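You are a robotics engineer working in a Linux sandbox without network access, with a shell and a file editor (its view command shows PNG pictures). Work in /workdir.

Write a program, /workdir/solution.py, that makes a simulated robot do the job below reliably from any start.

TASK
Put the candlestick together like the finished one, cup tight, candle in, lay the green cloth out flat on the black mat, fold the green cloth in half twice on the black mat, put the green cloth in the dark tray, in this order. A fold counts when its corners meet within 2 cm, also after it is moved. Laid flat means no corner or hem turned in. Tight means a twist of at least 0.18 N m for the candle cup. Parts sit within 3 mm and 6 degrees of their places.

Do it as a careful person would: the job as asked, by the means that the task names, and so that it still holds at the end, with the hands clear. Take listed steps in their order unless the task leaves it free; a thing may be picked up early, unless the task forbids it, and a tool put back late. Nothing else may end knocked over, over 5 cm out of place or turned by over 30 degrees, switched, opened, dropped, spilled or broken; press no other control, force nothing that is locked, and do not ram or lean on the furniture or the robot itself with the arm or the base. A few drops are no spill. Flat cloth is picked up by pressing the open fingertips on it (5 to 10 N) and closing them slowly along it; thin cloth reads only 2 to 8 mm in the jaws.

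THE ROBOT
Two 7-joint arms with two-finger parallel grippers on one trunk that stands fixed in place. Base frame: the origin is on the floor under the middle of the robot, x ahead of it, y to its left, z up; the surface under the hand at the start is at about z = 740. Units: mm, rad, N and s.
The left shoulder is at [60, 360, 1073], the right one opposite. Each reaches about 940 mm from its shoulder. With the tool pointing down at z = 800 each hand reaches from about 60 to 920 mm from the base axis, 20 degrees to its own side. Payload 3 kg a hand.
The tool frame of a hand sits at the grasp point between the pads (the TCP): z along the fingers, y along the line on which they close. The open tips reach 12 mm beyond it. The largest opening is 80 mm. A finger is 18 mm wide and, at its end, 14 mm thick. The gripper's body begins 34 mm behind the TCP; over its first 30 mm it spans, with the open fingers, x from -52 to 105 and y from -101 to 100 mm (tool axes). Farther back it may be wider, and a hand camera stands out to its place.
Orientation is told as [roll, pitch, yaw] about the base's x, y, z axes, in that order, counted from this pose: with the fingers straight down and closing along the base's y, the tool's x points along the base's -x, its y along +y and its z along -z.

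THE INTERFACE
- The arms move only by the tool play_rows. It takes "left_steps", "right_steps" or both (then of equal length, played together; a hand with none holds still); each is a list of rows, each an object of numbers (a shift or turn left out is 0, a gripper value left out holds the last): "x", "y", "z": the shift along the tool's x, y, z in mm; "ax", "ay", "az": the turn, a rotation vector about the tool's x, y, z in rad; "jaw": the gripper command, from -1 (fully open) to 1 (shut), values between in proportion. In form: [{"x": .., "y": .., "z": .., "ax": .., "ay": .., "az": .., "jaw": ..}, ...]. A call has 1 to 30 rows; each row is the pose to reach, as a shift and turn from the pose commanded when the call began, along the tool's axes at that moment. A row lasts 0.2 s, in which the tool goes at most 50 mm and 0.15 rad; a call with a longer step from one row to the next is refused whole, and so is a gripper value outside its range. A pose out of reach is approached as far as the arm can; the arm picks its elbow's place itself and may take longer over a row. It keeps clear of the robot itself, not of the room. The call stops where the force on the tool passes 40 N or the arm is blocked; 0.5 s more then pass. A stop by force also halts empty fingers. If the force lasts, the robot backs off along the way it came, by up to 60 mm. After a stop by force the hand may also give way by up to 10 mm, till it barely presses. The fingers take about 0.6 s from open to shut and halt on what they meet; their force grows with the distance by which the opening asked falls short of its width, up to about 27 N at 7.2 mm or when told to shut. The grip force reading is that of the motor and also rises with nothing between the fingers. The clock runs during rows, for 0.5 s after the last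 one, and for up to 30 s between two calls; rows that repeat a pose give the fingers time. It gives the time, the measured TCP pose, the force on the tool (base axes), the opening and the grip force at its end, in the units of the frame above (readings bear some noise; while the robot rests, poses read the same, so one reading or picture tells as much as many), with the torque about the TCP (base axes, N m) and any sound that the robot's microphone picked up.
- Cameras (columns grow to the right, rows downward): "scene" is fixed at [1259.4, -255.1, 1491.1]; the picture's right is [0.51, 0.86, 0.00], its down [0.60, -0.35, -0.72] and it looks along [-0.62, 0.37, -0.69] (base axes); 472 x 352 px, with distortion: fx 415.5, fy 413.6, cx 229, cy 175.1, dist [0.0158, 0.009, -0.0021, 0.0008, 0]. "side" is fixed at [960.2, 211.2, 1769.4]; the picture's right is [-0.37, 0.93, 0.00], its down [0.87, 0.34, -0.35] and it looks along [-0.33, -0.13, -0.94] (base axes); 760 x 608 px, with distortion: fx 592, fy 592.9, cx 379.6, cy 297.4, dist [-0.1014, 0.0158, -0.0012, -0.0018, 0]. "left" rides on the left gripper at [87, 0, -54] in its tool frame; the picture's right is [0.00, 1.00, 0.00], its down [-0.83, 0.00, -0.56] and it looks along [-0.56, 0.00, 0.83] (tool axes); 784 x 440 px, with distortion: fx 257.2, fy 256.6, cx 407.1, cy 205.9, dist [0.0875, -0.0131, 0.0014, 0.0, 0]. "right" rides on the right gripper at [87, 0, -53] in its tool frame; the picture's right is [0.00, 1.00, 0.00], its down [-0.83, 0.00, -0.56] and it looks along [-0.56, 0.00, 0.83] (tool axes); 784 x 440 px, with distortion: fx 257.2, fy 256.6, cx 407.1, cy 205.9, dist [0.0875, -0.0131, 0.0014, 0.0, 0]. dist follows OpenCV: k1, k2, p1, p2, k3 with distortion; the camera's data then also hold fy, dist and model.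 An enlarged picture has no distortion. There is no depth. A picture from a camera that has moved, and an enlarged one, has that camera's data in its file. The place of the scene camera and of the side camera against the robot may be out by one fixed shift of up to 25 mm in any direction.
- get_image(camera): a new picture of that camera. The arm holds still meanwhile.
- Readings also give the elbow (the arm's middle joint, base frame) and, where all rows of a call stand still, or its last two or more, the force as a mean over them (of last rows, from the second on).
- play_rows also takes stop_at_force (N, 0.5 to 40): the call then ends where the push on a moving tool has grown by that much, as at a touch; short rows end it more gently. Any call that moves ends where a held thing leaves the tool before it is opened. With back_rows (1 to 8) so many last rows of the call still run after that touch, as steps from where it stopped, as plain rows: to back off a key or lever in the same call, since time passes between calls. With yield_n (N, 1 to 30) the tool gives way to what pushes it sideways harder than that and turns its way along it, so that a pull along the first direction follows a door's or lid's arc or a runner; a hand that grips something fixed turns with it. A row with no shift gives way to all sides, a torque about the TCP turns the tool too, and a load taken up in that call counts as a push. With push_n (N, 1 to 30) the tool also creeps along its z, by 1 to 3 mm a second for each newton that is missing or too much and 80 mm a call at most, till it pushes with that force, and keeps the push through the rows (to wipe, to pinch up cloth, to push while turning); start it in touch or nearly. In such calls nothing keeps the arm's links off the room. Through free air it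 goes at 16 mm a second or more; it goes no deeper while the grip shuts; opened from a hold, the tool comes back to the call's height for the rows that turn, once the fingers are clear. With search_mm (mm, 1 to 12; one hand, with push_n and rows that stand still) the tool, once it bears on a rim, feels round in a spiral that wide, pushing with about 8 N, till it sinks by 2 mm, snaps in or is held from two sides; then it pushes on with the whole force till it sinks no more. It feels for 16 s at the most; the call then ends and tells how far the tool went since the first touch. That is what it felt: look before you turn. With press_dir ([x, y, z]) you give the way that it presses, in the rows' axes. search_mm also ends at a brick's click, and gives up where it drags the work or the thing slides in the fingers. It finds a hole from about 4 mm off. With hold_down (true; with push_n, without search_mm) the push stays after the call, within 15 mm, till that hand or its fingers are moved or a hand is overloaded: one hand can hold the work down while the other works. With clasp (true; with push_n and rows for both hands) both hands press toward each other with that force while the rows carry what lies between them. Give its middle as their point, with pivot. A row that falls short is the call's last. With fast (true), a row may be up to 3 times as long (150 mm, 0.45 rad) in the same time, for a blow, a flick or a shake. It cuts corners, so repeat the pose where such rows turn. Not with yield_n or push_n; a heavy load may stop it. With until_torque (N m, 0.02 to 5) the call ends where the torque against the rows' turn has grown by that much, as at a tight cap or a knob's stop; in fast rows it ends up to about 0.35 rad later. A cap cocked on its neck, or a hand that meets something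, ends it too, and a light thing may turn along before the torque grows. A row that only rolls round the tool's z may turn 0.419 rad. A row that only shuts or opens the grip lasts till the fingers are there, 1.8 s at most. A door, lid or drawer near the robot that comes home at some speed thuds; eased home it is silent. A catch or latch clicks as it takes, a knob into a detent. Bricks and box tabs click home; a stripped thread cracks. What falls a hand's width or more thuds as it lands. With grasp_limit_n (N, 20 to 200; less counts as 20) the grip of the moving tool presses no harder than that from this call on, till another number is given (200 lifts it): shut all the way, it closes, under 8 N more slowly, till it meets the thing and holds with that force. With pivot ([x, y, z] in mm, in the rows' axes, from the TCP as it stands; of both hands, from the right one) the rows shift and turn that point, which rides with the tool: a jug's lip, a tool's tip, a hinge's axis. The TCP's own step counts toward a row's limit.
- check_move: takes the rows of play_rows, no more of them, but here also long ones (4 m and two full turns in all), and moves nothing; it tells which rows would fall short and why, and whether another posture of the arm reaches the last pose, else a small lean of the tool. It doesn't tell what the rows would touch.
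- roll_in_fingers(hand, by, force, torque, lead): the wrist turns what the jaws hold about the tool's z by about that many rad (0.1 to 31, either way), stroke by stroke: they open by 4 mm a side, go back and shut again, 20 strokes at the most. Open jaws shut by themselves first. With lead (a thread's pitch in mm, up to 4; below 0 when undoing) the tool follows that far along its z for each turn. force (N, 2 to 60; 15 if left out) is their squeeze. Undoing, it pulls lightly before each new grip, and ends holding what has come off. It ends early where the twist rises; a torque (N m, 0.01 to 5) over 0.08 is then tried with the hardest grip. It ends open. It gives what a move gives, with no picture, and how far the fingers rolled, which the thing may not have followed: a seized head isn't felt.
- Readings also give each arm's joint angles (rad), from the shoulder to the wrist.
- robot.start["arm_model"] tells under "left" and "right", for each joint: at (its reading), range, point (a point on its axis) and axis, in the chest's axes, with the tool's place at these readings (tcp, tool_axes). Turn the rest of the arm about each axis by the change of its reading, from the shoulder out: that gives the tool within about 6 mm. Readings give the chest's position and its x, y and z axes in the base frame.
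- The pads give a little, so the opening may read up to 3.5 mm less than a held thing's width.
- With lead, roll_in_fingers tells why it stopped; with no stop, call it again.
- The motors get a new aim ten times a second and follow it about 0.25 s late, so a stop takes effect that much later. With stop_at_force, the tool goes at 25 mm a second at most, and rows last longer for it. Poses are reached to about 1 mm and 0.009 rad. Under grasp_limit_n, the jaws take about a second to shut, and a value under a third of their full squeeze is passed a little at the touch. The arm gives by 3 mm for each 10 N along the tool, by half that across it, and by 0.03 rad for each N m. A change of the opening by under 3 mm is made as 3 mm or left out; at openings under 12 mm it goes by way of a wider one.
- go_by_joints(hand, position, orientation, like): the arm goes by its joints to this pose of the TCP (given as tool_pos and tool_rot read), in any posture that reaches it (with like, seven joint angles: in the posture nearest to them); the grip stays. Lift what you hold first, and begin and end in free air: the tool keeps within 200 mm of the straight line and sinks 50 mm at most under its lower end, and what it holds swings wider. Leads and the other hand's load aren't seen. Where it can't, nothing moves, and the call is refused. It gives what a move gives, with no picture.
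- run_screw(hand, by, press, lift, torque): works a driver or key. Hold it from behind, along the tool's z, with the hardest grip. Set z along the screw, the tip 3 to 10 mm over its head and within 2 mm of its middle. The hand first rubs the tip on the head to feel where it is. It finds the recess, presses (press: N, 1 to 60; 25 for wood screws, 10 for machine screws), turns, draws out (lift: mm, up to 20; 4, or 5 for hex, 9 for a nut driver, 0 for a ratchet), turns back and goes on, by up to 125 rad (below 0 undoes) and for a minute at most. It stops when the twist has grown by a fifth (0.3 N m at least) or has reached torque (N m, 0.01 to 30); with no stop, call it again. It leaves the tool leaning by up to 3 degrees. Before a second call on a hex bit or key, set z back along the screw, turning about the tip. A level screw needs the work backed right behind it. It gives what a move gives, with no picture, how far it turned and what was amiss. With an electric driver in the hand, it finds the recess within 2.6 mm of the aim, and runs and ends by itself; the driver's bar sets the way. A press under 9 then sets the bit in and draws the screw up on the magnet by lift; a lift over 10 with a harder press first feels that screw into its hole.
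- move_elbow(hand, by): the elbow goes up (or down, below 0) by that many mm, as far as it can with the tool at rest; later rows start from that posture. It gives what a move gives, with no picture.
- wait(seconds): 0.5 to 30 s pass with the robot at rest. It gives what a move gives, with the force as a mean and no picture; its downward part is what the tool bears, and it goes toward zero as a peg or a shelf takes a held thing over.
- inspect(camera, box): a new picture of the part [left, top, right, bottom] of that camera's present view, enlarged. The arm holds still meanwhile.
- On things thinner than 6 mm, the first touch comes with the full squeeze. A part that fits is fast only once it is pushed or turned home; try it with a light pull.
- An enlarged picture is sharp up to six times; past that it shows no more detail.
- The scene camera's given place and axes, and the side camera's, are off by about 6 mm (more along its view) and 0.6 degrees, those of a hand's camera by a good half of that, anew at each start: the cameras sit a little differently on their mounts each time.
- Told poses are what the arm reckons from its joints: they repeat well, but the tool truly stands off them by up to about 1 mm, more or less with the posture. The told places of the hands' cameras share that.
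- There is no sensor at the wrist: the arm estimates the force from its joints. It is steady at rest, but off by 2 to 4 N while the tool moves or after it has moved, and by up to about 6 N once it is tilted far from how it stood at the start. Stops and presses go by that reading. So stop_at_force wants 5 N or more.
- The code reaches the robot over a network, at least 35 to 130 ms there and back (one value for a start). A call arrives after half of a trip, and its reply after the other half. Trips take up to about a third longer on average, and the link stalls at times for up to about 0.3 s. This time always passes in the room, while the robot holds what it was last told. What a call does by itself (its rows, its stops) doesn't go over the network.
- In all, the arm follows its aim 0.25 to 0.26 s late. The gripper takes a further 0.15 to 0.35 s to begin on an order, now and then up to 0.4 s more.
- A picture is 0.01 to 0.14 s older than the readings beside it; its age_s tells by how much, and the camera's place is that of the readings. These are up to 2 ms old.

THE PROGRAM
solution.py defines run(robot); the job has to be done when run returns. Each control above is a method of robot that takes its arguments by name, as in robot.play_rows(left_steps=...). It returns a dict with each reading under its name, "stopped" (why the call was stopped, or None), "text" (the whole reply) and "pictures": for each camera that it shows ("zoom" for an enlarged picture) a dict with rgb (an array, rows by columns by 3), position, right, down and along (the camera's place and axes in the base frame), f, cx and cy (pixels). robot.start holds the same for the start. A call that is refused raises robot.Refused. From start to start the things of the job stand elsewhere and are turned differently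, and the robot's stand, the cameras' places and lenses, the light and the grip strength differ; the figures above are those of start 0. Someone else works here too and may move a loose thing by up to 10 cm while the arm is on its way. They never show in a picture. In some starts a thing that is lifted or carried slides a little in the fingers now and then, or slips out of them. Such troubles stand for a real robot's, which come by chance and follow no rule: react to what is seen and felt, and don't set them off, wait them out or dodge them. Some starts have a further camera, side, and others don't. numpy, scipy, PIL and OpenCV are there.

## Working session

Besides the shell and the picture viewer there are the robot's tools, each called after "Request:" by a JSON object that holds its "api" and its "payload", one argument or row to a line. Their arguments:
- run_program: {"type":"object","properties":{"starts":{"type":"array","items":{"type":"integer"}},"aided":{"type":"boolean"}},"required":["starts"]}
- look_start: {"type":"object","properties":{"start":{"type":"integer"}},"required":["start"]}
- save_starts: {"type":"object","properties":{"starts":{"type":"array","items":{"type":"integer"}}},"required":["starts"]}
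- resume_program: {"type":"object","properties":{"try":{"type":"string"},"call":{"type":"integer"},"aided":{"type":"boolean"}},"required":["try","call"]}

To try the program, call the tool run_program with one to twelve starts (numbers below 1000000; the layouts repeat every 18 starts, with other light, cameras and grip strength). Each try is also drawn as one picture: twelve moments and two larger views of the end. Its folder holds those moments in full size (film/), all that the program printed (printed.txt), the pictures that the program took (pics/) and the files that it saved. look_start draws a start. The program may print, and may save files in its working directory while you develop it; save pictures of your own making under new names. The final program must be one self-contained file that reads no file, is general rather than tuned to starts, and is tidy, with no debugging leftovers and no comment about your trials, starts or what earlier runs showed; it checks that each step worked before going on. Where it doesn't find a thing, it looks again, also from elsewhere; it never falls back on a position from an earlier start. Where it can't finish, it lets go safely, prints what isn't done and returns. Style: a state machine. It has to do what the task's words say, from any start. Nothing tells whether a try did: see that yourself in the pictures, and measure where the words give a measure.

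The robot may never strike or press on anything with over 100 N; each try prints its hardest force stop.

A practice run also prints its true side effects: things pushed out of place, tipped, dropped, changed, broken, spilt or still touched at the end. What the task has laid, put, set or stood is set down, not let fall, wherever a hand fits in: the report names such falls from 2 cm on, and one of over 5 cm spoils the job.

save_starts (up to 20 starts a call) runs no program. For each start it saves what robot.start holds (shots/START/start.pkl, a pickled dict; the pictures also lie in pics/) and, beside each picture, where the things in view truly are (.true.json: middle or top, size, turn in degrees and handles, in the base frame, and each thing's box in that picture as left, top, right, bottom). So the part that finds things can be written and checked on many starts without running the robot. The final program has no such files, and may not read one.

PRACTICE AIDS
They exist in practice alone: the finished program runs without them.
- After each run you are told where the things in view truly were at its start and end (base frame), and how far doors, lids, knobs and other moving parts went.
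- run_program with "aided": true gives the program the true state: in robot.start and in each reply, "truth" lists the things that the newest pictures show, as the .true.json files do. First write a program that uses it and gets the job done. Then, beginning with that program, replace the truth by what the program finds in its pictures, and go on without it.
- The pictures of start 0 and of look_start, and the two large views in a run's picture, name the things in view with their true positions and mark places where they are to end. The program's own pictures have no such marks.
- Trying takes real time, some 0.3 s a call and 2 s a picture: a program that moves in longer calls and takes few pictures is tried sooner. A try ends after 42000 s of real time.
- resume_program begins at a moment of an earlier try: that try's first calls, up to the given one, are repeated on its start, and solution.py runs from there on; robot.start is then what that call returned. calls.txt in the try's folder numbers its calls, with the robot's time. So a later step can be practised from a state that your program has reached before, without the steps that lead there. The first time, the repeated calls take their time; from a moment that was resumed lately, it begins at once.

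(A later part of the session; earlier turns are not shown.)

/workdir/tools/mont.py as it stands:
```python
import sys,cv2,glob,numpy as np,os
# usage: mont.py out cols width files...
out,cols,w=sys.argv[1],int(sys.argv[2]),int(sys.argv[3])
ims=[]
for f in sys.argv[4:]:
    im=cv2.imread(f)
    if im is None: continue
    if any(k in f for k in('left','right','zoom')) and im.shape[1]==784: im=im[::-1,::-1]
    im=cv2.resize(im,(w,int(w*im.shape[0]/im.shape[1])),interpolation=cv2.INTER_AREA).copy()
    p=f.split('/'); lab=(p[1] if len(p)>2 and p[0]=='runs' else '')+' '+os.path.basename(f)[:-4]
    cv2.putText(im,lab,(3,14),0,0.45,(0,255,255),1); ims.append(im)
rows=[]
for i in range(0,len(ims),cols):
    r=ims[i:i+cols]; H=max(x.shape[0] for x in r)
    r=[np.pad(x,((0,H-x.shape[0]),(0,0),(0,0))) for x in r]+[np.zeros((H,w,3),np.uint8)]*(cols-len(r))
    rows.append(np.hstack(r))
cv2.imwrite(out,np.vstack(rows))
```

```bash
cd /workdir; cat src/90_job.py dev/res.py dev/lib.py dev/dbg.py dev/cloth4.py dev/full.py
```

```text
# ---------------------------------------------------------------------------------------------------------------
# The state machine
# ---------------------------------------------------------------------------------------------------------------

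class State(enum.IntEnum):
    SURVEY = enum.auto()
    STAND_FOOT = enum.auto()
    THREAD_PART = enum.auto()
    SET_ON_CUP = enum.auto()
    TIGHTEN_CUP = enum.auto()
    PUT_IN_CANDLE = enum.auto()
    JUDGE_CANDLESTICK = enum.auto()
    FIND_PARTS = enum.auto()  # after a setback with the candlestick
    JUDGE_OPEN_CLOTH = enum.auto()
    SPREAD = enum.auto()
    SMOOTH = enum.auto()
    FOLD_FIRST = enum.auto()
    JUDGE_STRIP = enum.auto()
    FOLD_SECOND = enum.auto()
    JUDGE_PACKET = enum.auto()
    STOW = enum.auto()
    UNFOLD = enum.auto()  # after a fold that is not good enough
    PUT_CLOTH_DOWN = enum.auto()  # after a setback with the cloth
    END = enum.auto()


class Job:
    """Each state is the method of its name: it does one step, checks it and tells the next state."""

    STEPS = ("put the candlestick together", "lay the green cloth out flat", "fold the green cloth twice",
             "put the green cloth in the dark tray")
    MOST_SETBACKS = 10  # in any one state
    TIME_LIMIT = 2600.0
    SIZES = ((292.0, 292.0), (150.0, 296.0), (152.0, 152.0))  # of the cloth's outline after no, one and two folds
    SLACK = (11.0, 13.0, 14.0)  # by how much each may be off
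    LOOSE_CORNERS = ([0, 1, 2, 3], [0, 3], [0])

    def __init__(self, robot):
        self.robot = robot
        self.bench = Bench(robot)
        self.stick = CandlestickWork(self.bench)
        self.cloth = ClothWork(self.bench)
        self.steps_done = 0
        self.setbacks = collections.Counter()
        self.shape = None  # the cloth as last seen
        self.folds = 0
        self.stowed = False
        self.smoothed = False
        self.near_misses = 0  # how often the cloth lay open but not quite flat

    def run(self):
        state = State.SURVEY
        while state is not State.END:
            if state in (State.SPREAD, State.UNFOLD, State.FIND_PARTS) and self.clock > self.TIME_LIMIT:
                break
            state = self.attempt(state)
        self.let_go()
        if self.steps_done < len(self.STEPS):
            print("Not done: " + "; ".join(self.STEPS[self.steps_done:]) + ".")

    @property
    def clock(self):
        return self.bench.arms.reading["clock"]

    def attempt(self, state):
        """Run a state.  A refused move, or a picture that makes no sense, counts as a setback too."""
        try:
            return getattr(self, state.name.lower())()
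        except (Setback, self.robot.Refused, ValueError, IndexError) as trouble:
            print(f"{state.name}: {trouble}")
            self.setbacks[state] += 1
            if self.setbacks[state] > self.MOST_SETBACKS:
                return State.END
            if state is State.SURVEY:
                return state
            return State.FIND_PARTS if state <= State.FIND_PARTS else State.PUT_CLOTH_DOWN

    def let_go(self):
        """Set down what is still held and take the hands clear."""
        if self.stick.held:
            self.attempt(State.FIND_PARTS)
        elif self.steps_done:
            self.attempt(State.PUT_CLOTH_DOWN)
        with contextlib.suppress(self.robot.Refused):
            self.bench.park(*HANDS)

    # The candlestick ---------------------------------------------------------------------------------------------

    def survey(self):
        stances = self.bench.survey(20.0 * self.setbacks[State.SURVEY] * way(2.4 * self.setbacks[State.SURVEY]))
        for part, stance in stances.items():
            self.stick.note(part, stance.place, stance.lean)
        return State.STAND_FOOT if len(stances) == len(PARTS) else State.FIND_PARTS

    def next_on_candlestick(self):
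        stick = self.stick
        if not stick.foot_stands_clear():
            return State.STAND_FOOT
        if PAN not in stick.stack:
            return State.THREAD_PART
        if CUP not in stick.stack:
            return State.SET_ON_CUP
        if not stick.tight:
            return State.TIGHTEN_CUP
        return State.JUDGE_CANDLESTICK if CANDLE in stick.stack else State.PUT_IN_CANDLE

    def stand_foot(self):
        self.stick.stand_foot()
        return self.next_on_candlestick()

    def thread_part(self):
        self.stick.thread(PARTS[1 + len(self.stick.stack)])
        return self.next_on_candlestick()

    def set_on_cup(self):
        self.stick.set_on_cup()
        return self.next_on_candlestick()

    def tighten_cup(self):
        self.stick.tighten_cup()
        return self.next_on_candlestick()

    def put_in_candle(self):
        self.stick.put_in_candle()
        return self.next_on_candlestick()

    def judge_candlestick(self):
        self.stick.check_candle()
        self.steps_done = 1
        return State.JUDGE_OPEN_CLOTH

    def find_parts(self):
        self.stick.put_back()
        self.stick.find()
        return self.next_on_candlestick()

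    # The cloth ---------------------------------------------------------------------------------------------------

    def judge_cloth(self):
        return (State.JUDGE_OPEN_CLOTH, State.JUDGE_STRIP, State.JUDGE_PACKET)[self.folds]

    def excess(self):
        """By how much the cloth's outline is farther off its due size than it may be."""
        return self.shape.misfit(self.SIZES[self.folds]) - self.SLACK[self.folds]

    def lies_on(self, ground, margin):
        return ground.outside(self.shape.outline).max() < margin

    def judge_open_cloth(self):
        self.shape = self.cloth.look("right", self.bench.mat.centre, 430.0)
        if self.excess() > 20.0 or not self.lies_on(self.bench.mat, 2.0):
            return State.SPREAD
        if self.excess() > -3.0 and not self.smoothed:
            return State.SMOOTH
        if self.excess() > min(1.5 * self.near_misses, 7.0):
            self.near_misses += 1
            return State.SPREAD
        self.steps_done = 2
        return State.FOLD_FIRST

    def spread(self):
        self.smoothed = False
        self.cloth.open_further(self.shape)
        return State.JUDGE_OPEN_CLOTH

    def smooth(self):
        self.smoothed = True
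        self.cloth.smooth(self.shape, self.LOOSE_CORNERS[self.folds], 2 ** self.folds)
        return self.judge_cloth()

    def fold_first(self):
        self.cloth.fold_first(self.shape)
        self.folds, self.smoothed = 1, False
        return State.JUDGE_STRIP

    def judge_strip(self):
        self.shape = self.cloth.look("left", self.bench.mat.centre + [-60.0, 0.0], 360.0)
        return State.FOLD_SECOND if self.excess() < 0.0 and self.lies_on(self.bench.mat, 2.0) else State.UNFOLD

    def fold_second(self):
        self.cloth.fold_second(self.shape)
        self.folds, self.smoothed = 2, False
        return State.JUDGE_PACKET

    def judge_packet(self):
        bench = self.bench
        self.shape = self.cloth.look("left", bench.tray.centre if self.stowed else bench.mat.centre + [-90.0, 25.0], 290.0)
        if self.excess() > 0.0:
            return State.UNFOLD
        if self.lies_on(bench.tray, -6.0):
            self.steps_done = 4
            return State.END
        self.steps_done = 3
        return State.STOW if self.lies_on(bench.mat, 2.0) else State.UNFOLD

    def stow(self):
        self.bench.check_tray()
        self.cloth.stow(self.shape)
        self.stowed, self.smoothed = True, False
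        return State.JUDGE_PACKET

    def unfold(self):
        self.steps_done, self.folds, self.stowed, self.smoothed = 1, 0, False, False
        self.cloth.shake_out(self.shape, [])
        return State.JUDGE_OPEN_CLOTH

    def put_cloth_down(self):
        self.cloth.put_down()
        return self.judge_cloth()


def run(robot):
    Job(robot).run()
def restore(robot):
    t=min(STATES,key=lambda t:abs(t-robot.start['clock'])); spec,c,E=STATES[t]; c=np.array(c); log('STATE',spec,robot.start['clock'])
    spy=Spy(robot); r=spy.wait(seconds=0.5); pics={h:spy.get_image(camera=h)['pictures'][h] for h in HANDS}; spy.start=dict(r,pictures=pics)
    b=Bench(spy); watch_cloth(spy); w=ClothWork(b); b.mat=Rectangle(c,np.array([360.,360]),0.); b.arms.camera_error={h:np.array(e) for h,e in E.items()}
    b.tray=Rectangle(c+[-5,310],np.array([225.,225]),0); b.note_tray(b.tray); b.top=b.grid.xy[...,0]>545
    return spec,spy,b,w
def corners(spy): return np.array(spy.truth['green cloth']['own_corners'])
def report(spy,label):
    c=corners(spy); D=lambda n:max(norm((a-b)[:n]) for a,b in itertools.combinations(c,2))
    print(label,f'D2 {D(2):.0f} D3 {D(3):.0f}',str((c-[0,0,742]).astype(int).tolist()).replace(' ',''))
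_n=[0]
def snap(b,hand,point,size,name=''):
    v=b.arms.zoom(hand,np.array(point,float)+size/2*box_corners((-1,1),(-1,1),(-1,1))); _n[0]+=1
    im=np.ascontiguousarray(v.rgb[:,:,::-1]); 
    if v.axes[2,1]>0: im=np.ascontiguousarray(im[::-1,::-1])
    cv2.putText(im,name,(4,22),0,0.8,(0,255,255),2); cv2.imwrite(f'snap_{_n[0]:02d}.png',im)
def side_pose(cam,target,hand='right'):
    """tool pose with the camera at cam, looking about level at target (camera on the side away from the target, fingers leaning toward it)"""
    d=np.array(target,float)-cam; a=angle_of(d); pitch=math.atan2(-d[2],norm(d[:2])); lean=max(0.,math.pi/2-pitch-0.594-0.25)
    lo=heading(hand,cam)+YAW_RANGE[hand][0]; p=Pose(np.zeros(3),lo+(a-lo)%(2*math.pi),lean*way(a)); return p.to(np.array(cam,float)-p.place([87.,0,-54]))
def peek(spy,b,label,point,size=260.,cams=('scene',)):
    for cam in cams:
        if cam not in spy.r.start.get('pictures',{}) and cam not in _cams: 
            try: _cams[cam]=spy.get_image(camera=cam)['pictures'][cam]
            except spy.Refused: continue
        lens=View(_cams.get(cam) or spy.r.start['pictures'][cam],cam); px=lens.project(np.array(point,float)+size/2*box_corners((-1,1),(-1,1),(-.7,.7)))
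        lo,hi=px.min(0),px.max(0); sz=lens.size*np.clip(np.max((hi-lo)/lens.size),1/6,.95); c=np.clip((lo+hi-sz)/2,0,lens.size-sz)
        im=np.ascontiguousarray(spy.inspect(camera=cam,box=[int(v) for v in np.r_[c,c+sz]])['pictures']['zoom']['rgb'][:,:,::-1])
        _n[0]+=1; cv2.putText(im,label,(4,22),0,0.8,(0,255,255),2); cv2.imwrite(f'snap_{_n[0]:02d}.png',im)
    report(spy,label+f" w{b.arms.width('left'):.1f},{b.arms.width('right'):.1f}")
_cams={}
def pair(b,centre,z,angle,span,leans):
    """hands span apart; angle = direction from the right hand to the left; cameras outward, leaning apart"""
    d=way(angle)
    return {'left':Pose(at(centre+d*span/2,z),angle-math.pi,-leans[0]*d),'right':Pose(at(centre-d*span/2,z),angle,leans[1]*d)}
def squeeze(b,h,pose,opening,press,lift=12.,**opt):
    a=b.arms; a.move(h,pose.moved(UP*6),step=10.); sh=[0]*4+[.25,.5,1]
    a.play({h:[a.aim[h]]*7},{h:[(1-x)*opening for x in sh]},push_n=press,grasp_limit_n=200.,**opt); a.jaws(0.,h); a.move(h,pose.moved(UP*lift),step=6.)
def peeking(spy,b,w,names=('carry','close_on')):
    for n in names:
        def g(*a,f=getattr(w,n),n=n,**k):
            r=f(*a,**k); peek(spy,b,n,b.arms.aim['left'].point-[0,40,20],260.); return r
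        setattr(w,n,g)
def next_variant():
    import json
    q=json.load(open('/workdir/dev/queue.json')); v=q.pop(0); json.dump(q,open('/workdir/dev/queue.json','w')); print('V',v); return v
import time as _time, sys as _sys, traceback as _tb
STARTS=[[546.9, 179.5, 1081.0], [503.3, 237.9, 984.0], [531.1, 264.3, 994.3], [599.8, 357.1, 1027.2], [628.7, 208.8, 1005.8], [649.5, 241.4, 1083.2], [544.0, 266.3, 1034.1], [646.2, 227.4, 1089.8], [591.4, 168.0, 984.3], [476.9, 203.0, 1015.7], [470.5, 206.8, 1028.1], [578.8, 224.2, 1091.5], [488.5, 215.4, 990.8], [652.1, 199.1, 1008.7], [555.9, 170.2, 1036.3], [479.8, 198.8, 1085.2], [625.7, 274.0, 1054.8], [611.1, 245.1, 990.0]]
def which(robot): return int(np.argmin(np.linalg.norm(np.array(STARTS)-robot.start['left_tool_pos'],axis=1)))
np.set_printoptions(suppress=True,precision=1,linewidth=200)
_T0=_time.time()
def log(*a):
    with open('log.txt','a') as f: print(*a,file=f)
class Spy:
    def __init__(s,robot):
        s.r=robot; s.start=robot.start; s.Refused=robot.Refused; s.n=0; s.truth={}; s.clock=0; s.note(robot.start)
    def note(s,r):
        if r.get('truth'): s.truth={t['name']:t for t in r['truth']}
    def __getattr__(s,name):
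        f=getattr(s.r,name)
        def g(**k):
            s.n+=1; r=f(**k); s.note(r); s.clock=r.get('clock',s.clock)
            opts={a:b for a,b in k.items() if not a.endswith('_steps')}
            line=f'  #{s.n} {name} {opts} t={s.clock} rt={_time.time()-_T0:.0f}'
            for h in HANDS:
                if h+'_steps' in k and h+'_tool_pos' in r: line+=f" |{h[0]} n{len(k[h+'_steps'])} {r[h+'_tool_pos']} {r[h+'_tool_rot']} F{r[h+'_ft_force']} T{r[h+'_torque']} w{r[h+'_width']} g{r[h+'_gripper_force']}"
            extra=[l for l in r['text'].split('\n') if l and not l.startswith(('clock','left_','right_','chest','left joints','right joints'))]
            if name not in('get_image','inspect') and extra: line+=' >> '+' / '.join(extra)[:400]
            log(line); return r
        return g
def resumed(robot):
    spy=Spy(robot)
    if not all(h in robot.start.get('pictures',{}) for h in HANDS):
        pics={h:spy.get_image(camera=h)['pictures'][h] for h in HANDS}
        spy.start=dict(robot.start,pictures=pics)
    return spy
_shots=[0]
def top_picture(spy,view,shape,label,z):
    t=spy.truth.get('green cloth',{}); L=CLOTH_SIDE
    log(label,'area',round(shape.area/L/L,2),'truth',t.get('own_corners'),t.get('lies_open')); r=Rectangle.around(shape.outline); log('RECT',_shots[0]+1,spy.n,r.centre,r.size,round(r.yaw,2),round(shape.area/r.size.prod(),3),'top',t.get('top_z'))
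    im=np.ascontiguousarray(view.sample(at(shape.grid.xy,z)))
    px=lambda p:tuple(int(q) for q in (np.asarray(p)[:2]-shape.grid.low)[::-1])
    tips=shape.tips()
    for p in tips: cv2.circle(im,px(p.point),7,(255,0,0))
    for p in t.get('own_corners',[]): cv2.drawMarker(im,px(p),(255,0,255),cv2.MARKER_TILTED_CROSS,7)
    im=np.ascontiguousarray(im[::-1,::-1][110:-110,110:-110])
    for p in tips:
        if p.likeness>0.4: u,v=px(p.point); cv2.putText(im,f'{p.likeness*10:.0f}',(549-u+6,549-v+6),0,0.6,(255,255,0),2)
    cv2.putText(im,f"{label} {shape.area/L/L:.2f} {t.get('lies_open')} #{spy.n}",(3,20),0,0.7,(255,255,0),2)
    _shots[0]+=1; cv2.imwrite(f'top_{_shots[0]:02d}.png',im[:,:,::-1])
def watch_cloth(spy):
    init=Shape.__init__
    def keep(self,view,z,*a): self.view=view; self.z=z; init(self,view,z,*a)
    Shape.__init__=keep
    def wrapm(name,after):
        f=getattr(ClothWork,name)
        def g(self,*a,**k):
            log('>',name,*[x for x in a if isinstance(x,(str,float))]); r=f(self,*a,**k); after(self,a,r); return r
        setattr(ClothWork,name,g)
    wrapm('look',lambda s,a,r: (top_picture(spy,r.view,r,getattr(s,'label',''),r.z),setattr(s,'label','again')))
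    wrapm('pinch',lambda s,a,r: log('pinched',{h:(s.arms.width(h),g.pose.point[:2],g.inward,round(g.pose.yaw,1)) for h,g in a[0].items()}))
    wrapm('stretch',lambda s,a,r: log('span',round(r)))
    wrapm('close_on',lambda s,a,r: log('closed',{h:(s.arms.width(h),s.arms.reading[h+'_gripper_force']) for h in a[0]}))
def quick_survey(b):
    a=b.arms
    views=[a.view(a.reading['pictures'][h],h) for h in HANDS]
    b.mat=find_mat(views,b.table_z); c=b.mat.centre
    b.park('left','right')
    for p in [b.overhead('left',c+[-15,20]),Pose(at(c+[-60,230],1060),-1.57)]:
        b.cruise('left',p); views.append(a.look('left'))
    b.park('left')
    for p in [Pose(at(c+[-130,-130],1060),0),Pose(at(c+[-20,-170],1060),1.57),b.overhead('right',c+[-15,-20])]:
        b.cruise('right',p); views.append(a.look('right'))
    b.mat,a.camera_error=fit_mat_and_cameras(views,b.mat,b.table_z)
    log('mat',b.mat,{h:np.r_[e[:3],e[3:]*1000] for h,e in a.camera_error.items()})
    b.note_tray(Rectangle(c+[-5,310],np.array([225.,225]),0)); b.top=b.grid.xy[...,0]>560
def clear_foot(b,spy,foot):
    a=b.arms; S=np.array([612.,b.mat.centre[1]-435]); y=0.3
    b.cruise('right',Pose(at(foot,1060),y),width=30); a.move('right',Pose(at(foot,866),y)); a.jaws(0,'right')
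    a.move('right',Pose(at(foot,1000),y),Pose(at(S,1000),y),Pose(at(S,872),y),step=30); a.move('right',Pose(at(S,866),y),step=3); a.jaws(40,'right'); b.rise('right')
    b.standing['foot']=[(S,46,26),(S,4,141)]
def side_shot(spy,b,name,pts):
    a=b.arms; b.park('right'); p=np.mean(pts,0)
    b.cruise('left',Pose(at(p+[-215,0],1060),-math.pi,(0.45,0)),width=80); a.move('left',Pose(at(p+[-125,0],810),-math.pi,(0.45,0)))
    v=a.zoom('left',np.r_[at(pts,740),at(pts,790)]); cv2.imwrite(f'side_{name}.png',v.rgb[:,:,::-1]); b.rise('left')
import json
_cams={}; _n=[0]
def peek(spy,b,label,point,size=260.,cam='scene'):
    lens=View(spy.start['pictures'][cam],cam); px=lens.project(np.array(point,float)+size/2*box_corners((-1,1),(-1,1),(-.7,.7)))
    lo,hi=px.min(0),px.max(0); sz=lens.size*np.clip(np.max((hi-lo)/lens.size),1/6,.95); c=np.clip((lo+hi-sz)/2,0,lens.size-sz)
    im=np.ascontiguousarray(spy.inspect(camera=cam,box=[int(v) for v in np.r_[c,c+sz]])['pictures']['zoom']['rgb'][:,:,::-1])
    _n[0]+=1; cv2.putText(im,label,(4,45),0,0.8,(0,255,255),2); cv2.imwrite(f'snap_{_n[0]:03d}.png',im)
    log('PEEK',json.dumps(dict(n=_n[0],label=label,shot=_shots[0],hands={h:[*b.arms.pose(h).point.round(1),b.arms.width(h)] for h in HANDS},corners=spy.truth.get('green cloth',{}).get('own_corners'))))
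def cloth_job(robot,vary,budget,peek_in=('fold_first','fold_second','stow')):
    k=which(robot); spy,job=watched(robot); b=job.bench; w=job.cloth; attempt=job.attempt; now=['']; passes=[0]
    def survey():
        quick_survey(b); b.cruise('right',Pose((700,b.mat.centre[1]-260,1060),0.3)); b.arms.look('right')
        clear_foot(b,spy,np.array(spy.truth['candlestick foot']['centre'][:2])); job.steps_done=1
        return State.JUDGE_OPEN_CLOTH
    job.survey=survey; b.check_tray=lambda:None; job.TIME_LIMIT=9999.
    for n in ('carry','close_on'):
        def g(*a,f=getattr(w,n),n=n,**kw):
            r=f(*a,**kw)
            if now[0] in peek_in:
                p=np.mean([b.arms.aim[h].point for h in a[0]],0); low=p[2]<830
                peek(spy,b,now[0][-3:]+' '+n,p-([40,0,20] if low else [0,0,70]),260.+60*(len(a[0])>1))
            return r
        setattr(w,n,g)
    def again(state):
        now[0]=state.name.lower()
        if state in(State.SURVEY,State.UNFOLD): log('V',json.dumps(vary(job,k,passes[0]))); passes[0]+=1
        new=attempt(state); rt=_time.time()-_T0
        if new is State.END and job.steps_done==4:
            log('JOB DONE',spy.clock); job.near_misses=0; new=State.UNFOLD
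        if new is State.SPREAD and rt>budget or new is State.UNFOLD and rt>budget-900: return State.END
        return new
    job.attempt=again; job.let_go=lambda:None; job.steps_done=1
    try: job.run()
    except Exception: log(_tb.format_exc()); print(_tb.format_exc()[-300:])
def vary(job,k,n):
    w=job.cloth; w.FOLD_OPENING,w.FOLD_INSET=[(46.,26.),(50.,26.),(44.,8.)][(k+n)%3]; job.SLACK=(12.,20.,30.)
    return dict(opening=w.FOLD_OPENING,inset=w.FOLD_INSET)
def run(robot): cloth_job(robot,vary,4400)
def cloth_report(job,spy,label):
    s=job.shape; t=spy.truth.get('green cloth',{}); P,g=s.meeting_points(); sides=np.linalg.norm(P-np.roll(P,-1,0),axis=1)
    log('MEAS',json.dumps(dict(label=label,n=spy.n,shot=_shots[0],t=spy.clock,folds=job.folds,sides=sides.round(1).tolist(),gaps=g.round(1).tolist(),area=round(s.area),pts=P.round(1).tolist(),misfit=round(s.misfit(job.SIZES[job.folds]),1),corners=t.get('own_corners'),open=t.get('lies_open'))))
import json
def watched(robot):
    spy=Spy(robot); job=Job(spy); watch_stick(spy,job.stick); watch_cloth(spy); last=['']
    def hook(name):
        f=getattr(job,name)
        def g():
            log('STATE',name,'t',spy.clock,'rt',round(_time.time()-_T0))
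            try: r=f()
            except Exception as e:
                log('SETBACK',name,e,'' if isinstance(e,Setback) else _tb.format_exc()); last[0]='setback'; raise
            if name=='survey': b=job.bench; log('mat',b.mat,{h:np.r_[e[:3],e[3:]*1000] for h,e in b.arms.camera_error.items()}); log('table',b.table_z,b.tray)
            if name in('judge_open_cloth','judge_strip','judge_packet'): cloth_report(job,spy,last[0])
            elif name!='put_cloth_down': last[0]=name if name!='spread' else 'trail' if not job.cloth.areas else 'toward' if job.cloth.turn_over else 'away'
            job.cloth.label=last[0]
            return r
        setattr(job,name,g)
    for s in State:
        if s is not State.END: hook(s.name.lower())
    return spy,job
def run(robot):
    spy,job=watched(robot); attempt=job.attempt; wins=[0]
    def again(state):
        new=attempt(state); rt=_time.time()-_T0
        if new is State.END and job.steps_done==4:
            log('JOB DONE',spy.clock); print('DONE',spy.clock)
            if rt<BUDGET-1800: job.near_misses=0; return State.UNFOLD
        if new in(State.SPREAD,State.UNFOLD) and rt>BUDGET: return State.END
        return new
    job.attempt=again
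    try: job.run()
    except Exception: log(_tb.format_exc()); print(_tb.format_exc()[-300:])
BUDGET=8000
```

```bash
cd /workdir; ls runs | tail -60 | tr '\n' ' '; cat tools/dry_res.py | tail -40
```

```text
016_start6 016_start7 016_start8 016_start9 017_start0 018_start0 019_start0 020_start0 021_start12 021_start13 021_start14 021_start15 021_start16 021_start17 021_start18 021_start19 021_start20 021_start21 021_start22 021_start23 022_start24 022_start25 022_start26 022_start27 022_start28 022_start29 022_start30 022_start31 022_start32 022_start33 022_start34 022_start35 023_start0 024_start35 025_start35 026_start35 027_start35 028_start35 029_start36 029_start37 029_start38 029_start39 029_start40 029_start41 029_start42 029_start43 029_start44 029_start45 029_start46 029_start47 030_start41 031_start41 032_start41 033_start41 034_start41 035_start41 036_start41 037_start41 038_start41 039_start41 exec(open('/workdir/tools/dry_job.py').read().split('for k in map')[0])
for d in 'states res'.split()+sys.argv[1:]: exec(open(f'/workdir/dev/{d}.py').read())
r=Fake4(0,drops={},seed=0); r.V=True; r.put(686,85,150,296); spy,job=watched(r); r.job=job; job.survey(); r.clothy=True; b=job.bench; w=job.cloth; b.standing={}; r.at={p:q+[0,-900,0] for p,q in r.at.items()}
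peek=lambda *a,**k:print('PEEK',a[2]); s=w.look('left',b.mat.centre+[-60,0],360.)
print('====='); r.put(710,125,152,152,.7); s=w.look('left',b.mat.centre+[-50,20],300.)
gather(spy,b,w,s,[(14,26),(14,14)])
```

```bash
cd /workdir; cat src/30_table.py | sed -n '130,291p'
```

```text
    """The rim of the dark tray, or None.  Only steep views count, for its floor shines in the others."""
    grid = Grid((450, -700), (1150, 800), 2.5)
    points = at(grid.xy, table_z + TRAY_RIM)
    shown = np.array([view.sees(points) & (np.linalg.norm(grid.xy - view.position[:2], axis=-1) < 480.0)
                      for view in views])
    votes = np.array([view.sample(points, brown(view)) > 0.5 for view in views]) & shown
    dark = ndimage.binary_fill_holes(votes.sum(0) > 0.7 * shown.sum(0))
    for patch in patches(opened(dark, 10)):
        tray = Rectangle.around(grid.xy[patch])
        if 190 < tray.size.min() and tray.size.max() < 260 and patch.sum() * grid.cell ** 2 > 0.9 * tray.size.prod():
            return tray
    return None


def map_table(views, mat, grid, table_z):
    """Where the table is, and how high things may stand on it: all space is solid that no view looks through."""
    bare = []
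    for view in views:
        green_share, blue_share, _ = view.tint
        wood = (np.abs(green_share - 1.0) < 0.09) & (blue_share > 0.86) & (blue_share < 1.3)
        mask = view.paint(wood.astype(np.uint8), at(grid.xy[mat.outside(grid.xy) < 3.0], table_z))
        bare.append(opened(mask | cloth_pixels(view), 2) & (view.hidden == 0))

    def looked_through(points):
        pixels = [np.clip(view.project(points), 0, view.size - 1).round().astype(int) for view in views]
        return sum(view.sees(points) & mask[spots[..., 1], spots[..., 0]]
                   for view, mask, spots in zip(views, bare, pixels))

    free = looked_through(at(grid.xy, table_z))
    wood = patches(opened(free > 1, 2))[0]
    hull = cv2.convexHull(np.argwhere(wood)[:, ::-1].astype(np.int32))
    columns = np.flatnonzero(wood.any(0))
    fronts = grid.xy[wood.argmax(0)[columns], columns]
    slope, start = siegelslopes(*fronts.T)
    top = (cv2.fillConvexPoly(np.zeros(grid.shape, np.uint8), hull, 1) > 0) & (grid.xy @ [1.0, -slope] >= start)
    solid, heights = opened(top & (free == 0), 1), np.zeros(grid.shape)
    for height in np.arange(10.0, 290.0, 10.0):
        heights[solid] = height
        solid[solid] = looked_through(at(grid.xy[solid], table_z + height)) == 0
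    return top, heights


@dataclass
class Tip:
    """A point of the cloth's outline that is worth a pinch."""
    point: np.ndarray
    inward: np.ndarray
    sides: np.ndarray  # the ways in which the outline leaves it
    likeness: float  # how well it looks like one of the cloth's own corners, up to 1


class Shape:
    """The cloth from above."""

    @classmethod
    def seen_in(cls, view, z, around):
        """The cloth near a place, or None."""
        grid = Grid(around - 330, around + 330, 1.0)
        found = patches(opened(closed(view.sample(at(grid.xy, z), cloth_pixels(view)) > 0.5, 2), 1.5))
        return cls(view, z, grid, found[0]) if found and found[0].sum() > 3000 else None

    def __init__(self, view, z, grid, mask):
        self.grid, points = grid, at(grid.xy, z)
        self.mask = ndimage.binary_fill_holes(mask)
        self.shown = view.sees(points)
        self.outline = self.grid.outline(self.mask)
        self.area = float(self.mask.sum())
        self.centre = self.grid.xy[self.mask].mean(0)
        colour = view.sample(points).astype(float) + 1
        paleness = colour[..., 0] / colour[..., 1]
        self.stripes = self.mask & (paleness > (np.percentile(paleness[self.mask], 35) + 1) / 2)

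    @property
    def whole(self):
        return bool(self.shown[grown(self.mask, 3)].all())

    def covers(self, points):
        return self.grid.lookup(self.mask, points, False)

    def corners(self):
        """The outline's points nearest to the corners of the rectangle round it."""
        return [self.outline[np.argmin(np.linalg.norm(self.outline - corner, axis=1))]
                for corner in Rectangle.around(self.outline).corners()]

    def meeting_points(self):
        """Taken as four-sided: where its edges would meet, and how far the cloth stays short of each such point."""
        frame, points, gaps = Rectangle.around(self.outline), [], []
        local = frame.local(self.outline)
        for signs in SQUARE[:, :2]:
            inset = frame.size / 2 - local * signs
            edges = []
            for along, across in (inset.T, inset.T[::-1]):
                on_edge = (along > 35.0) & (along < 110.0) & (across < 35.0)
                edges.append(np.polyfit(along[on_edge], across[on_edge], 1) if on_edge.sum() > 10 else np.zeros(2))
            (slope, start), (other_slope, other_start) = edges
            meeting = np.linalg.lstsq([[-slope, 1.0], [1.0, -other_slope]], [start, other_start], rcond=None)[0]
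            points.append(frame.place((frame.size / 2 - meeting) * signs))
            gaps.append((inset - meeting).sum(1).min() / math.sqrt(2))
        return np.array(points), np.array(gaps)

    def misfit(self, size):
        """By how many mm the outline departs from a rectangle of this size, in its sides, corners or area."""
        points, gaps = self.meeting_points()
        sides = np.linalg.norm(points - np.roll(points, -1, 0), axis=1)
        return max(np.abs(sides - np.tile(size, 2)).max(), 1.6 * gaps.max(),
                   1.5 * abs(self.area - math.prod(size)) / sum(size))

    def tips(self, bluntest=2.45):
        ring = ndimage.gaussian_filter1d(self.outline, 1.5, axis=0, mode="wrap")
        back, ahead = np.roll(ring, 22, 0) - ring, np.roll(ring, -22, 0) - ring
        angles = np.arctan2(ahead[:, 0] * back[:, 1] - ahead[:, 1] * back[:, 0], (back * ahead).sum(1)) % (2 * math.pi)
        sharpest = ndimage.minimum_filter1d(angles, 25, mode="wrap")
        tips = []
        for k in np.flatnonzero((angles == sharpest) & (angles < bluntest)):
            around = np.roll(self.outline, 50 - k, 0)[:101]
            if self.grid.lookup(self.shown, around[50] + 8 * box_corners((-1, 1), (-1, 1), (0,))[:, :2]).all():
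                near = around[40:61]
                point = near[np.argmin(near @ (unit(back[k]) + unit(ahead[k])))]
                sides = np.array([unit(around[80:92].mean(0) - around[55:62].mean(0)),
                                  unit(around[9:21].mean(0) - around[39:46].mean(0))])
                tips.append(Tip(point, unit(sides.sum(0)), sides, self.corner_likeness(point, sides)))
        return tips

    def hem_ends(self, tip):
        """How far the outline runs straight on from a tip: a point near the end of each long run."""
        ring = np.roll(self.outline, -np.argmin(np.linalg.norm(self.outline - tip.point, axis=1)), 0) - tip.point
        ends = []
        for turning in (1, -1):
            run = ring[::turning]
            straight = [k for k in range(40, min(len(run) // 2, 330), 4) if norm(run[k]) < CLOTH_SIDE
                        and np.abs(run[:k] @ left_of(unit(run[k]))).max() < 8.0]
            if straight and norm(run[straight[-1]]) > 175.0:
                along = unit(run[straight[-1]])
                for back in (30.0, 70.0):
                    point = tip.point + run[np.argmin(np.abs(run[:straight[-1]] @ along - norm(run[straight[-1]]) + back))]
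                    ends.append(Tip(point, turning * left_of(along), np.array([along, -along]), 0.0))
        return ends

    def weave(self, point):
        """The direction of the threads near a point, up to a quarter turn."""
        slopes = np.gradient(ndimage.gaussian_filter(self.stripes.astype(float), 2.0))
        slope = slopes[0] + 1j * slopes[1]
        weight = np.exp(-((self.grid.xy - point) ** 2).sum(-1) / 35.0 ** 2) * ~grown(~self.mask, 4)
        return float(np.angle((weight * slope ** 4 / (np.abs(slope) ** 2 + 1e-9)).sum()) / 4)

    def corner_likeness(self, point, sides):
        """A true corner is square, and the stripes run along one of its hems at their proper distances."""
        along, across = np.meshgrid(np.arange(4.0, 46.0, 2.0), np.arange(1.0, 66.0, 1.0))
        best = 0.0
        for first, second in (sides, sides[::-1]):
            for slant in np.linspace(-0.2, 0.2, 5):
                spots = point + along[..., None] * first + (across + slant * along)[..., None] * second
                inside = self.covers(spots)
                seen = self.grid.lookup(self.stripes, spots, False)
                for start, scale in itertools.product((0.0, STRIPE_WIDTH), (0.86, 0.93, 1.0, 1.06)):
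                    due = (across / scale + start) % STRIPE_PITCH < STRIPE_WIDTH
                    due &= inside & (across > 1.5 * start)
                    overlap = 2 * (seen & due).sum() / (seen.sum() + due.sum() + 1)
                    best = max(best, overlap * min(1.0, inside.mean() + 0.1))
        return best * math.exp(-(sides[0] @ sides[1] / 0.55) ** 2)
```

```bash
cd /workdir; for r in 023_start0 030_start41 031_start41 032_start41 033_start41 034_start41 035_start41 036_start41 037_start41; do echo "== $r"; ls runs/$r | grep -c snap; cut -c1-170 runs/$r/printed.txt | head -14; done
```

```text
== 023_start0
12
strip D2 298 D3 298 [[621,-66,2],[616,-64,1],[615,232,10],[620,231,6]]
{(0.0, 0.15): '.....', (0.0, 0.3): '.....', (0.0, 0.42): '.....', (0.0, 0.55): 'YYYYY', (0.1, 0.15): '.....', (0.1, 0.3): '.....', (0.1, 0.42): 'YY.YY', (0.1, 0.55): 'YYY
use (0.0, 0.55)
close_on w80.1,2.9 D2 294 D3 294 [[638,-65,2],[633,-63,1],[631,229,10],[634,228,7]]
carry w80.1,3.4 D2 287 D3 287 [[640,-60,2],[636,-58,1],[632,227,10],[635,227,7]]
carry w80.1,4.4 D2 277 D3 277 [[636,-54,2],[632,-51,1],[631,223,10],[633,223,7]]
carry w80.1,4.7 D2 266 D3 266 [[627,-47,2],[624,-45,1],[626,219,10],[629,219,7]]
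carry w4.2,4.7 D2 22 D3 23 [[638,79,26],[636,79,32],[632,100,34],[642,96,28]]
carry w4.2,4.7 D2 24 D3 24 [[616,-65,11],[615,-66,17],[610,-43,19],[620,-48,13]]
carry w4.2,4.7 D2 22 D3 23 [[612,2,4],[609,3,8],[604,23,1],[618,8,1]]
open_hands w32.0,31.7 D2 22 D3 23 [[612,2,4],[609,3,8],[604,23,1],[618,8,1]]
packet m4 D2 22 D3 23 [[612,2,5],[608,4,8],[604,23,1],[618,8,1]]
close_on w3.9,31.7 D2 23 D3 24 [[608,21,4],[603,35,7],[600,43,1],[614,27,1]]
carry w3.9,31.7 D2 21 D3 21 [[687,222,4],[683,238,4],[681,241,1],[694,225,1]]
== 030_start41
6
V [7, 0.75, 46]
strip D2 300 D3 300 [[616,-61,1],[618,-58,3],[614,239,2],[617,236,1]]
pinched w3.9,31.5 D2 295 D3 295 [[634,-57,1],[636,-54,3],[628,238,2],[630,235,1]]
half w3.9,31.5 D2 179 D3 179 [[702,2,1],[700,5,3],[677,179,3],[679,175,1]]
up w3.9,31.5 D2 46 D3 46 [[693,90,36],[680,83,42],[670,128,40],[701,96,36]]
out w3.9,31.5 D2 34 D3 34 [[511,99,36],[503,112,43],[528,123,38],[515,92,37]]
in w3.9,31.5 D2 29 D3 29 [[584,115,7],[591,131,4],[589,138,1],[584,109,1]]
end w3.9,31.5 D2 29 D3 29 [[641,121,7],[647,138,4],[646,144,1],[641,115,1]]
packet m22 D2 29 D3 29 [[641,121,8],[648,138,4],[646,144,1],[641,115,1]]
ray.centre,280.); report(spy,f'tray m{s.misfit((152,152)):.0f}')
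    ~~~~~~~~~^^^^^^^^^^^
  File "solution.py", line 2584, in apex_stow
    g=w.left_grip(apex+20*inward,inward,50.); w.pinch({'left':g},20.); P('stow pinch',dz=10); y=g.pose.yaw
  File "solution.py", line 2147, in left_grip
== 031_start41
5
V {'fold': [[15], 0.75], 'pat': 1, 'stow': 1}
strip D2 300 D3 300 [[616,-61,1],[618,-58,3],[614,239,2],[617,236,1]]
widths [4.1]
out w3.9,31.5 D2 52 D3 54 [[476,125,43],[473,128,50],[517,156,56],[492,110,43]]
in w3.9,31.5 D2 46 D3 46 [[555,147,5],[563,156,5],[576,173,1],[558,131,-1]]
packet m22 D2 46 D3 46 [[600,152,7],[608,162,7],[620,178,1],[602,136,1]]
patted m19 D2 46 D3 46 [[601,150,7],[609,160,6],[620,177,1],[604,134,1]]
stow pinch w3.9,31.5 D2 47 D3 47 [[629,142,7],[635,151,6],[645,171,1],[629,127,1]]
stow up w3.9,31.5 D2 55 D3 55 [[688,116,48],[683,132,55],[706,157,44],[696,103,48]]
stow in w3.7,31.5 D2 57 D3 57 [[718,335,9],[710,350,6],[692,370,7],[730,328,5]]
tray m33 D2 56 D3 56 [[718,334,9],[710,350,6],[692,370,7],[729,328,6]]
== 032_start41
2
V {'fold': [[10, 35], 0.5], 'pat': 1}
strip D2 300 D3 300 [[616,-61,1],[618,-58,3],[614,239,2],[617,236,1]]
widths [4.4, 4.8]
out w4.8,31.5 D2 27 D3 27 [[511,118,63],[509,137,71],[520,143,65],[514,123,63]]
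in w4.8,31.5 D2 24 D3 25 [[568,134,7],[574,148,4],[574,157,1],[569,139,2]]
packet m22 D2 23 D3 24 [[609,134,7],[617,149,5],[615,156,1],[610,138,2]]
patted m23 D2 24 D3 24 [[610,133,7],[618,149,5],[615,156,1],[610,138,2]]
== 033_start41
2
V {'fold': [[7], 1.1], 'pat': 1}
strip D2 300 D3 300 [[616,-61,1],[618,-58,3],[614,239,2],[617,236,1]]
widths [4.1]
out w3.9,31.5 D2 26 D3 26 [[512,87,41],[512,92,47],[534,100,39],[516,88,41]]
in w3.9,31.5 D2 17 D3 17 [[522,79,-108],[524,92,-104],[534,91,-112],[527,78,-109]]
stance(x,(str,float))]); r=f(self,*a,**k); after(self,a,r); return r
                                                                  ~^^^^^^^^^^^^^
  File "solution.py", line 1791, in look
    raise Setback("the green cloth is not to be seen")
<run_path>.Setback: the green cloth is not to be seen

== 034_start41
3
V {'fold': [[10, 35], 0.8, 0.15], 'stow': [50]}
strip D2 300 D3 300 [[616,-61,1],[618,-58,3],[614,239,2],[617,236,1]]
widths [4.4, 4.8]
out w4.6,31.5 D2 26 D3 30 [[486,89,64],[478,91,73],[494,112,58],[490,96,60]]
packet m13 D2 16 D3 17 [[612,109,9],[619,123,7],[615,124,1],[614,114,3]]
stow pinch w3.0,31.5 D2 30 D3 31 [[601,104,9],[621,127,7],[603,119,1],[603,109,3]]
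stow in w3.0,31.5 D2 33 D3 33 [[687,300,12],[685,333,10],[682,303,4],[686,302,6]]
tray m17 D2 32 D3 32 [[687,300,12],[685,332,10],[683,303,4],[686,301,6]]
== 035_start41
0
V {'fold': [[7], 0.8, 0.5]}
strip D2 300 D3 300 [[616,-61,1],[618,-58,3],[614,239,2],[617,236,1]]
(str,float))]); r=f(self,*a,**k); after(self,a,r); return r
                                                                  ~^^^^^^^^^^^^^
  File "solution.py", line 1859, in pinch
    raise Setback("the way down to the cloth was blocked")
<run_path>.Setback: the way down to the cloth was blocked

== 036_start41
1
V {'fold': [[10, 35, 60], 0.7]}
strip D2 300 D3 300 [[616,-61,1],[618,-58,3],[614,239,2],[617,236,1]]
widths [4.4, 4.8, 4.6]
out w4.4,31.5 D2 38 D3 38 [[488,137,80],[489,132,86],[521,153,86],[504,132,85]]
packet m11 D2 21 D3 21 [[614,137,3],[617,131,5],[626,150,1],[622,130,2]]
== 037_start41
4
V {'fold': [[10, 37], 0.8, 0.3], 'stow': ['hang']}
strip D2 300 D3 300 [[616,-61,1],[618,-58,3],[614,239,2],[617,236,1]]
widths [3.5, 4.8]
out w4.6,31.5 D2 19 D3 24 [[477,95,66],[470,98,73],[485,110,59],[486,94,62]]
packet m15 D2 23 D3 23 [[611,120,8],[617,135,6],[612,131,1],[612,113,3]]
stow pinch w3.0,31.5 D2 21 D3 21 [[633,121,8],[640,135,6],[634,132,1],[634,115,3]]
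stow up w3.0,31.5 D2 72 D3 72 [[609,214,22],[602,222,32],[581,280,16],[582,255,11]]
stow in w3.0,31.5 D2 71 D3 71 [[698,307,8],[692,325,6],[652,361,4],[658,339,5]]
tray m34 D2 71 D3 71 [[698,307,8],[692,325,6],[652,361,4],[658,339,4]]
```

```bash
cd /workdir; ls runs/030_start41 runs/023_start0; python tools/mont.py view/a.png 3 520 runs/030_start41/snap_0[1-3].png runs/023_start0/snap_0[4-6].png
```

```text
runs/023_start0:
calls.txt
film
film.png
log.txt
pics
printed.txt
snap_01.png
snap_02.png
snap_03.png
snap_04.png
snap_05.png
snap_06.png
snap_07.png
snap_08.png
snap_09.png
snap_10.png
snap_11.png
snap_12.png
solution.py
top_01.png
top_02.png
top_03.png

runs/030_start41:
calls.txt
film
film.png
log.txt
pics
printed.txt
snap_01.png
snap_02.png
snap_03.png
snap_04.png
snap_05.png
snap_06.png
solution.py
top_01.png
```

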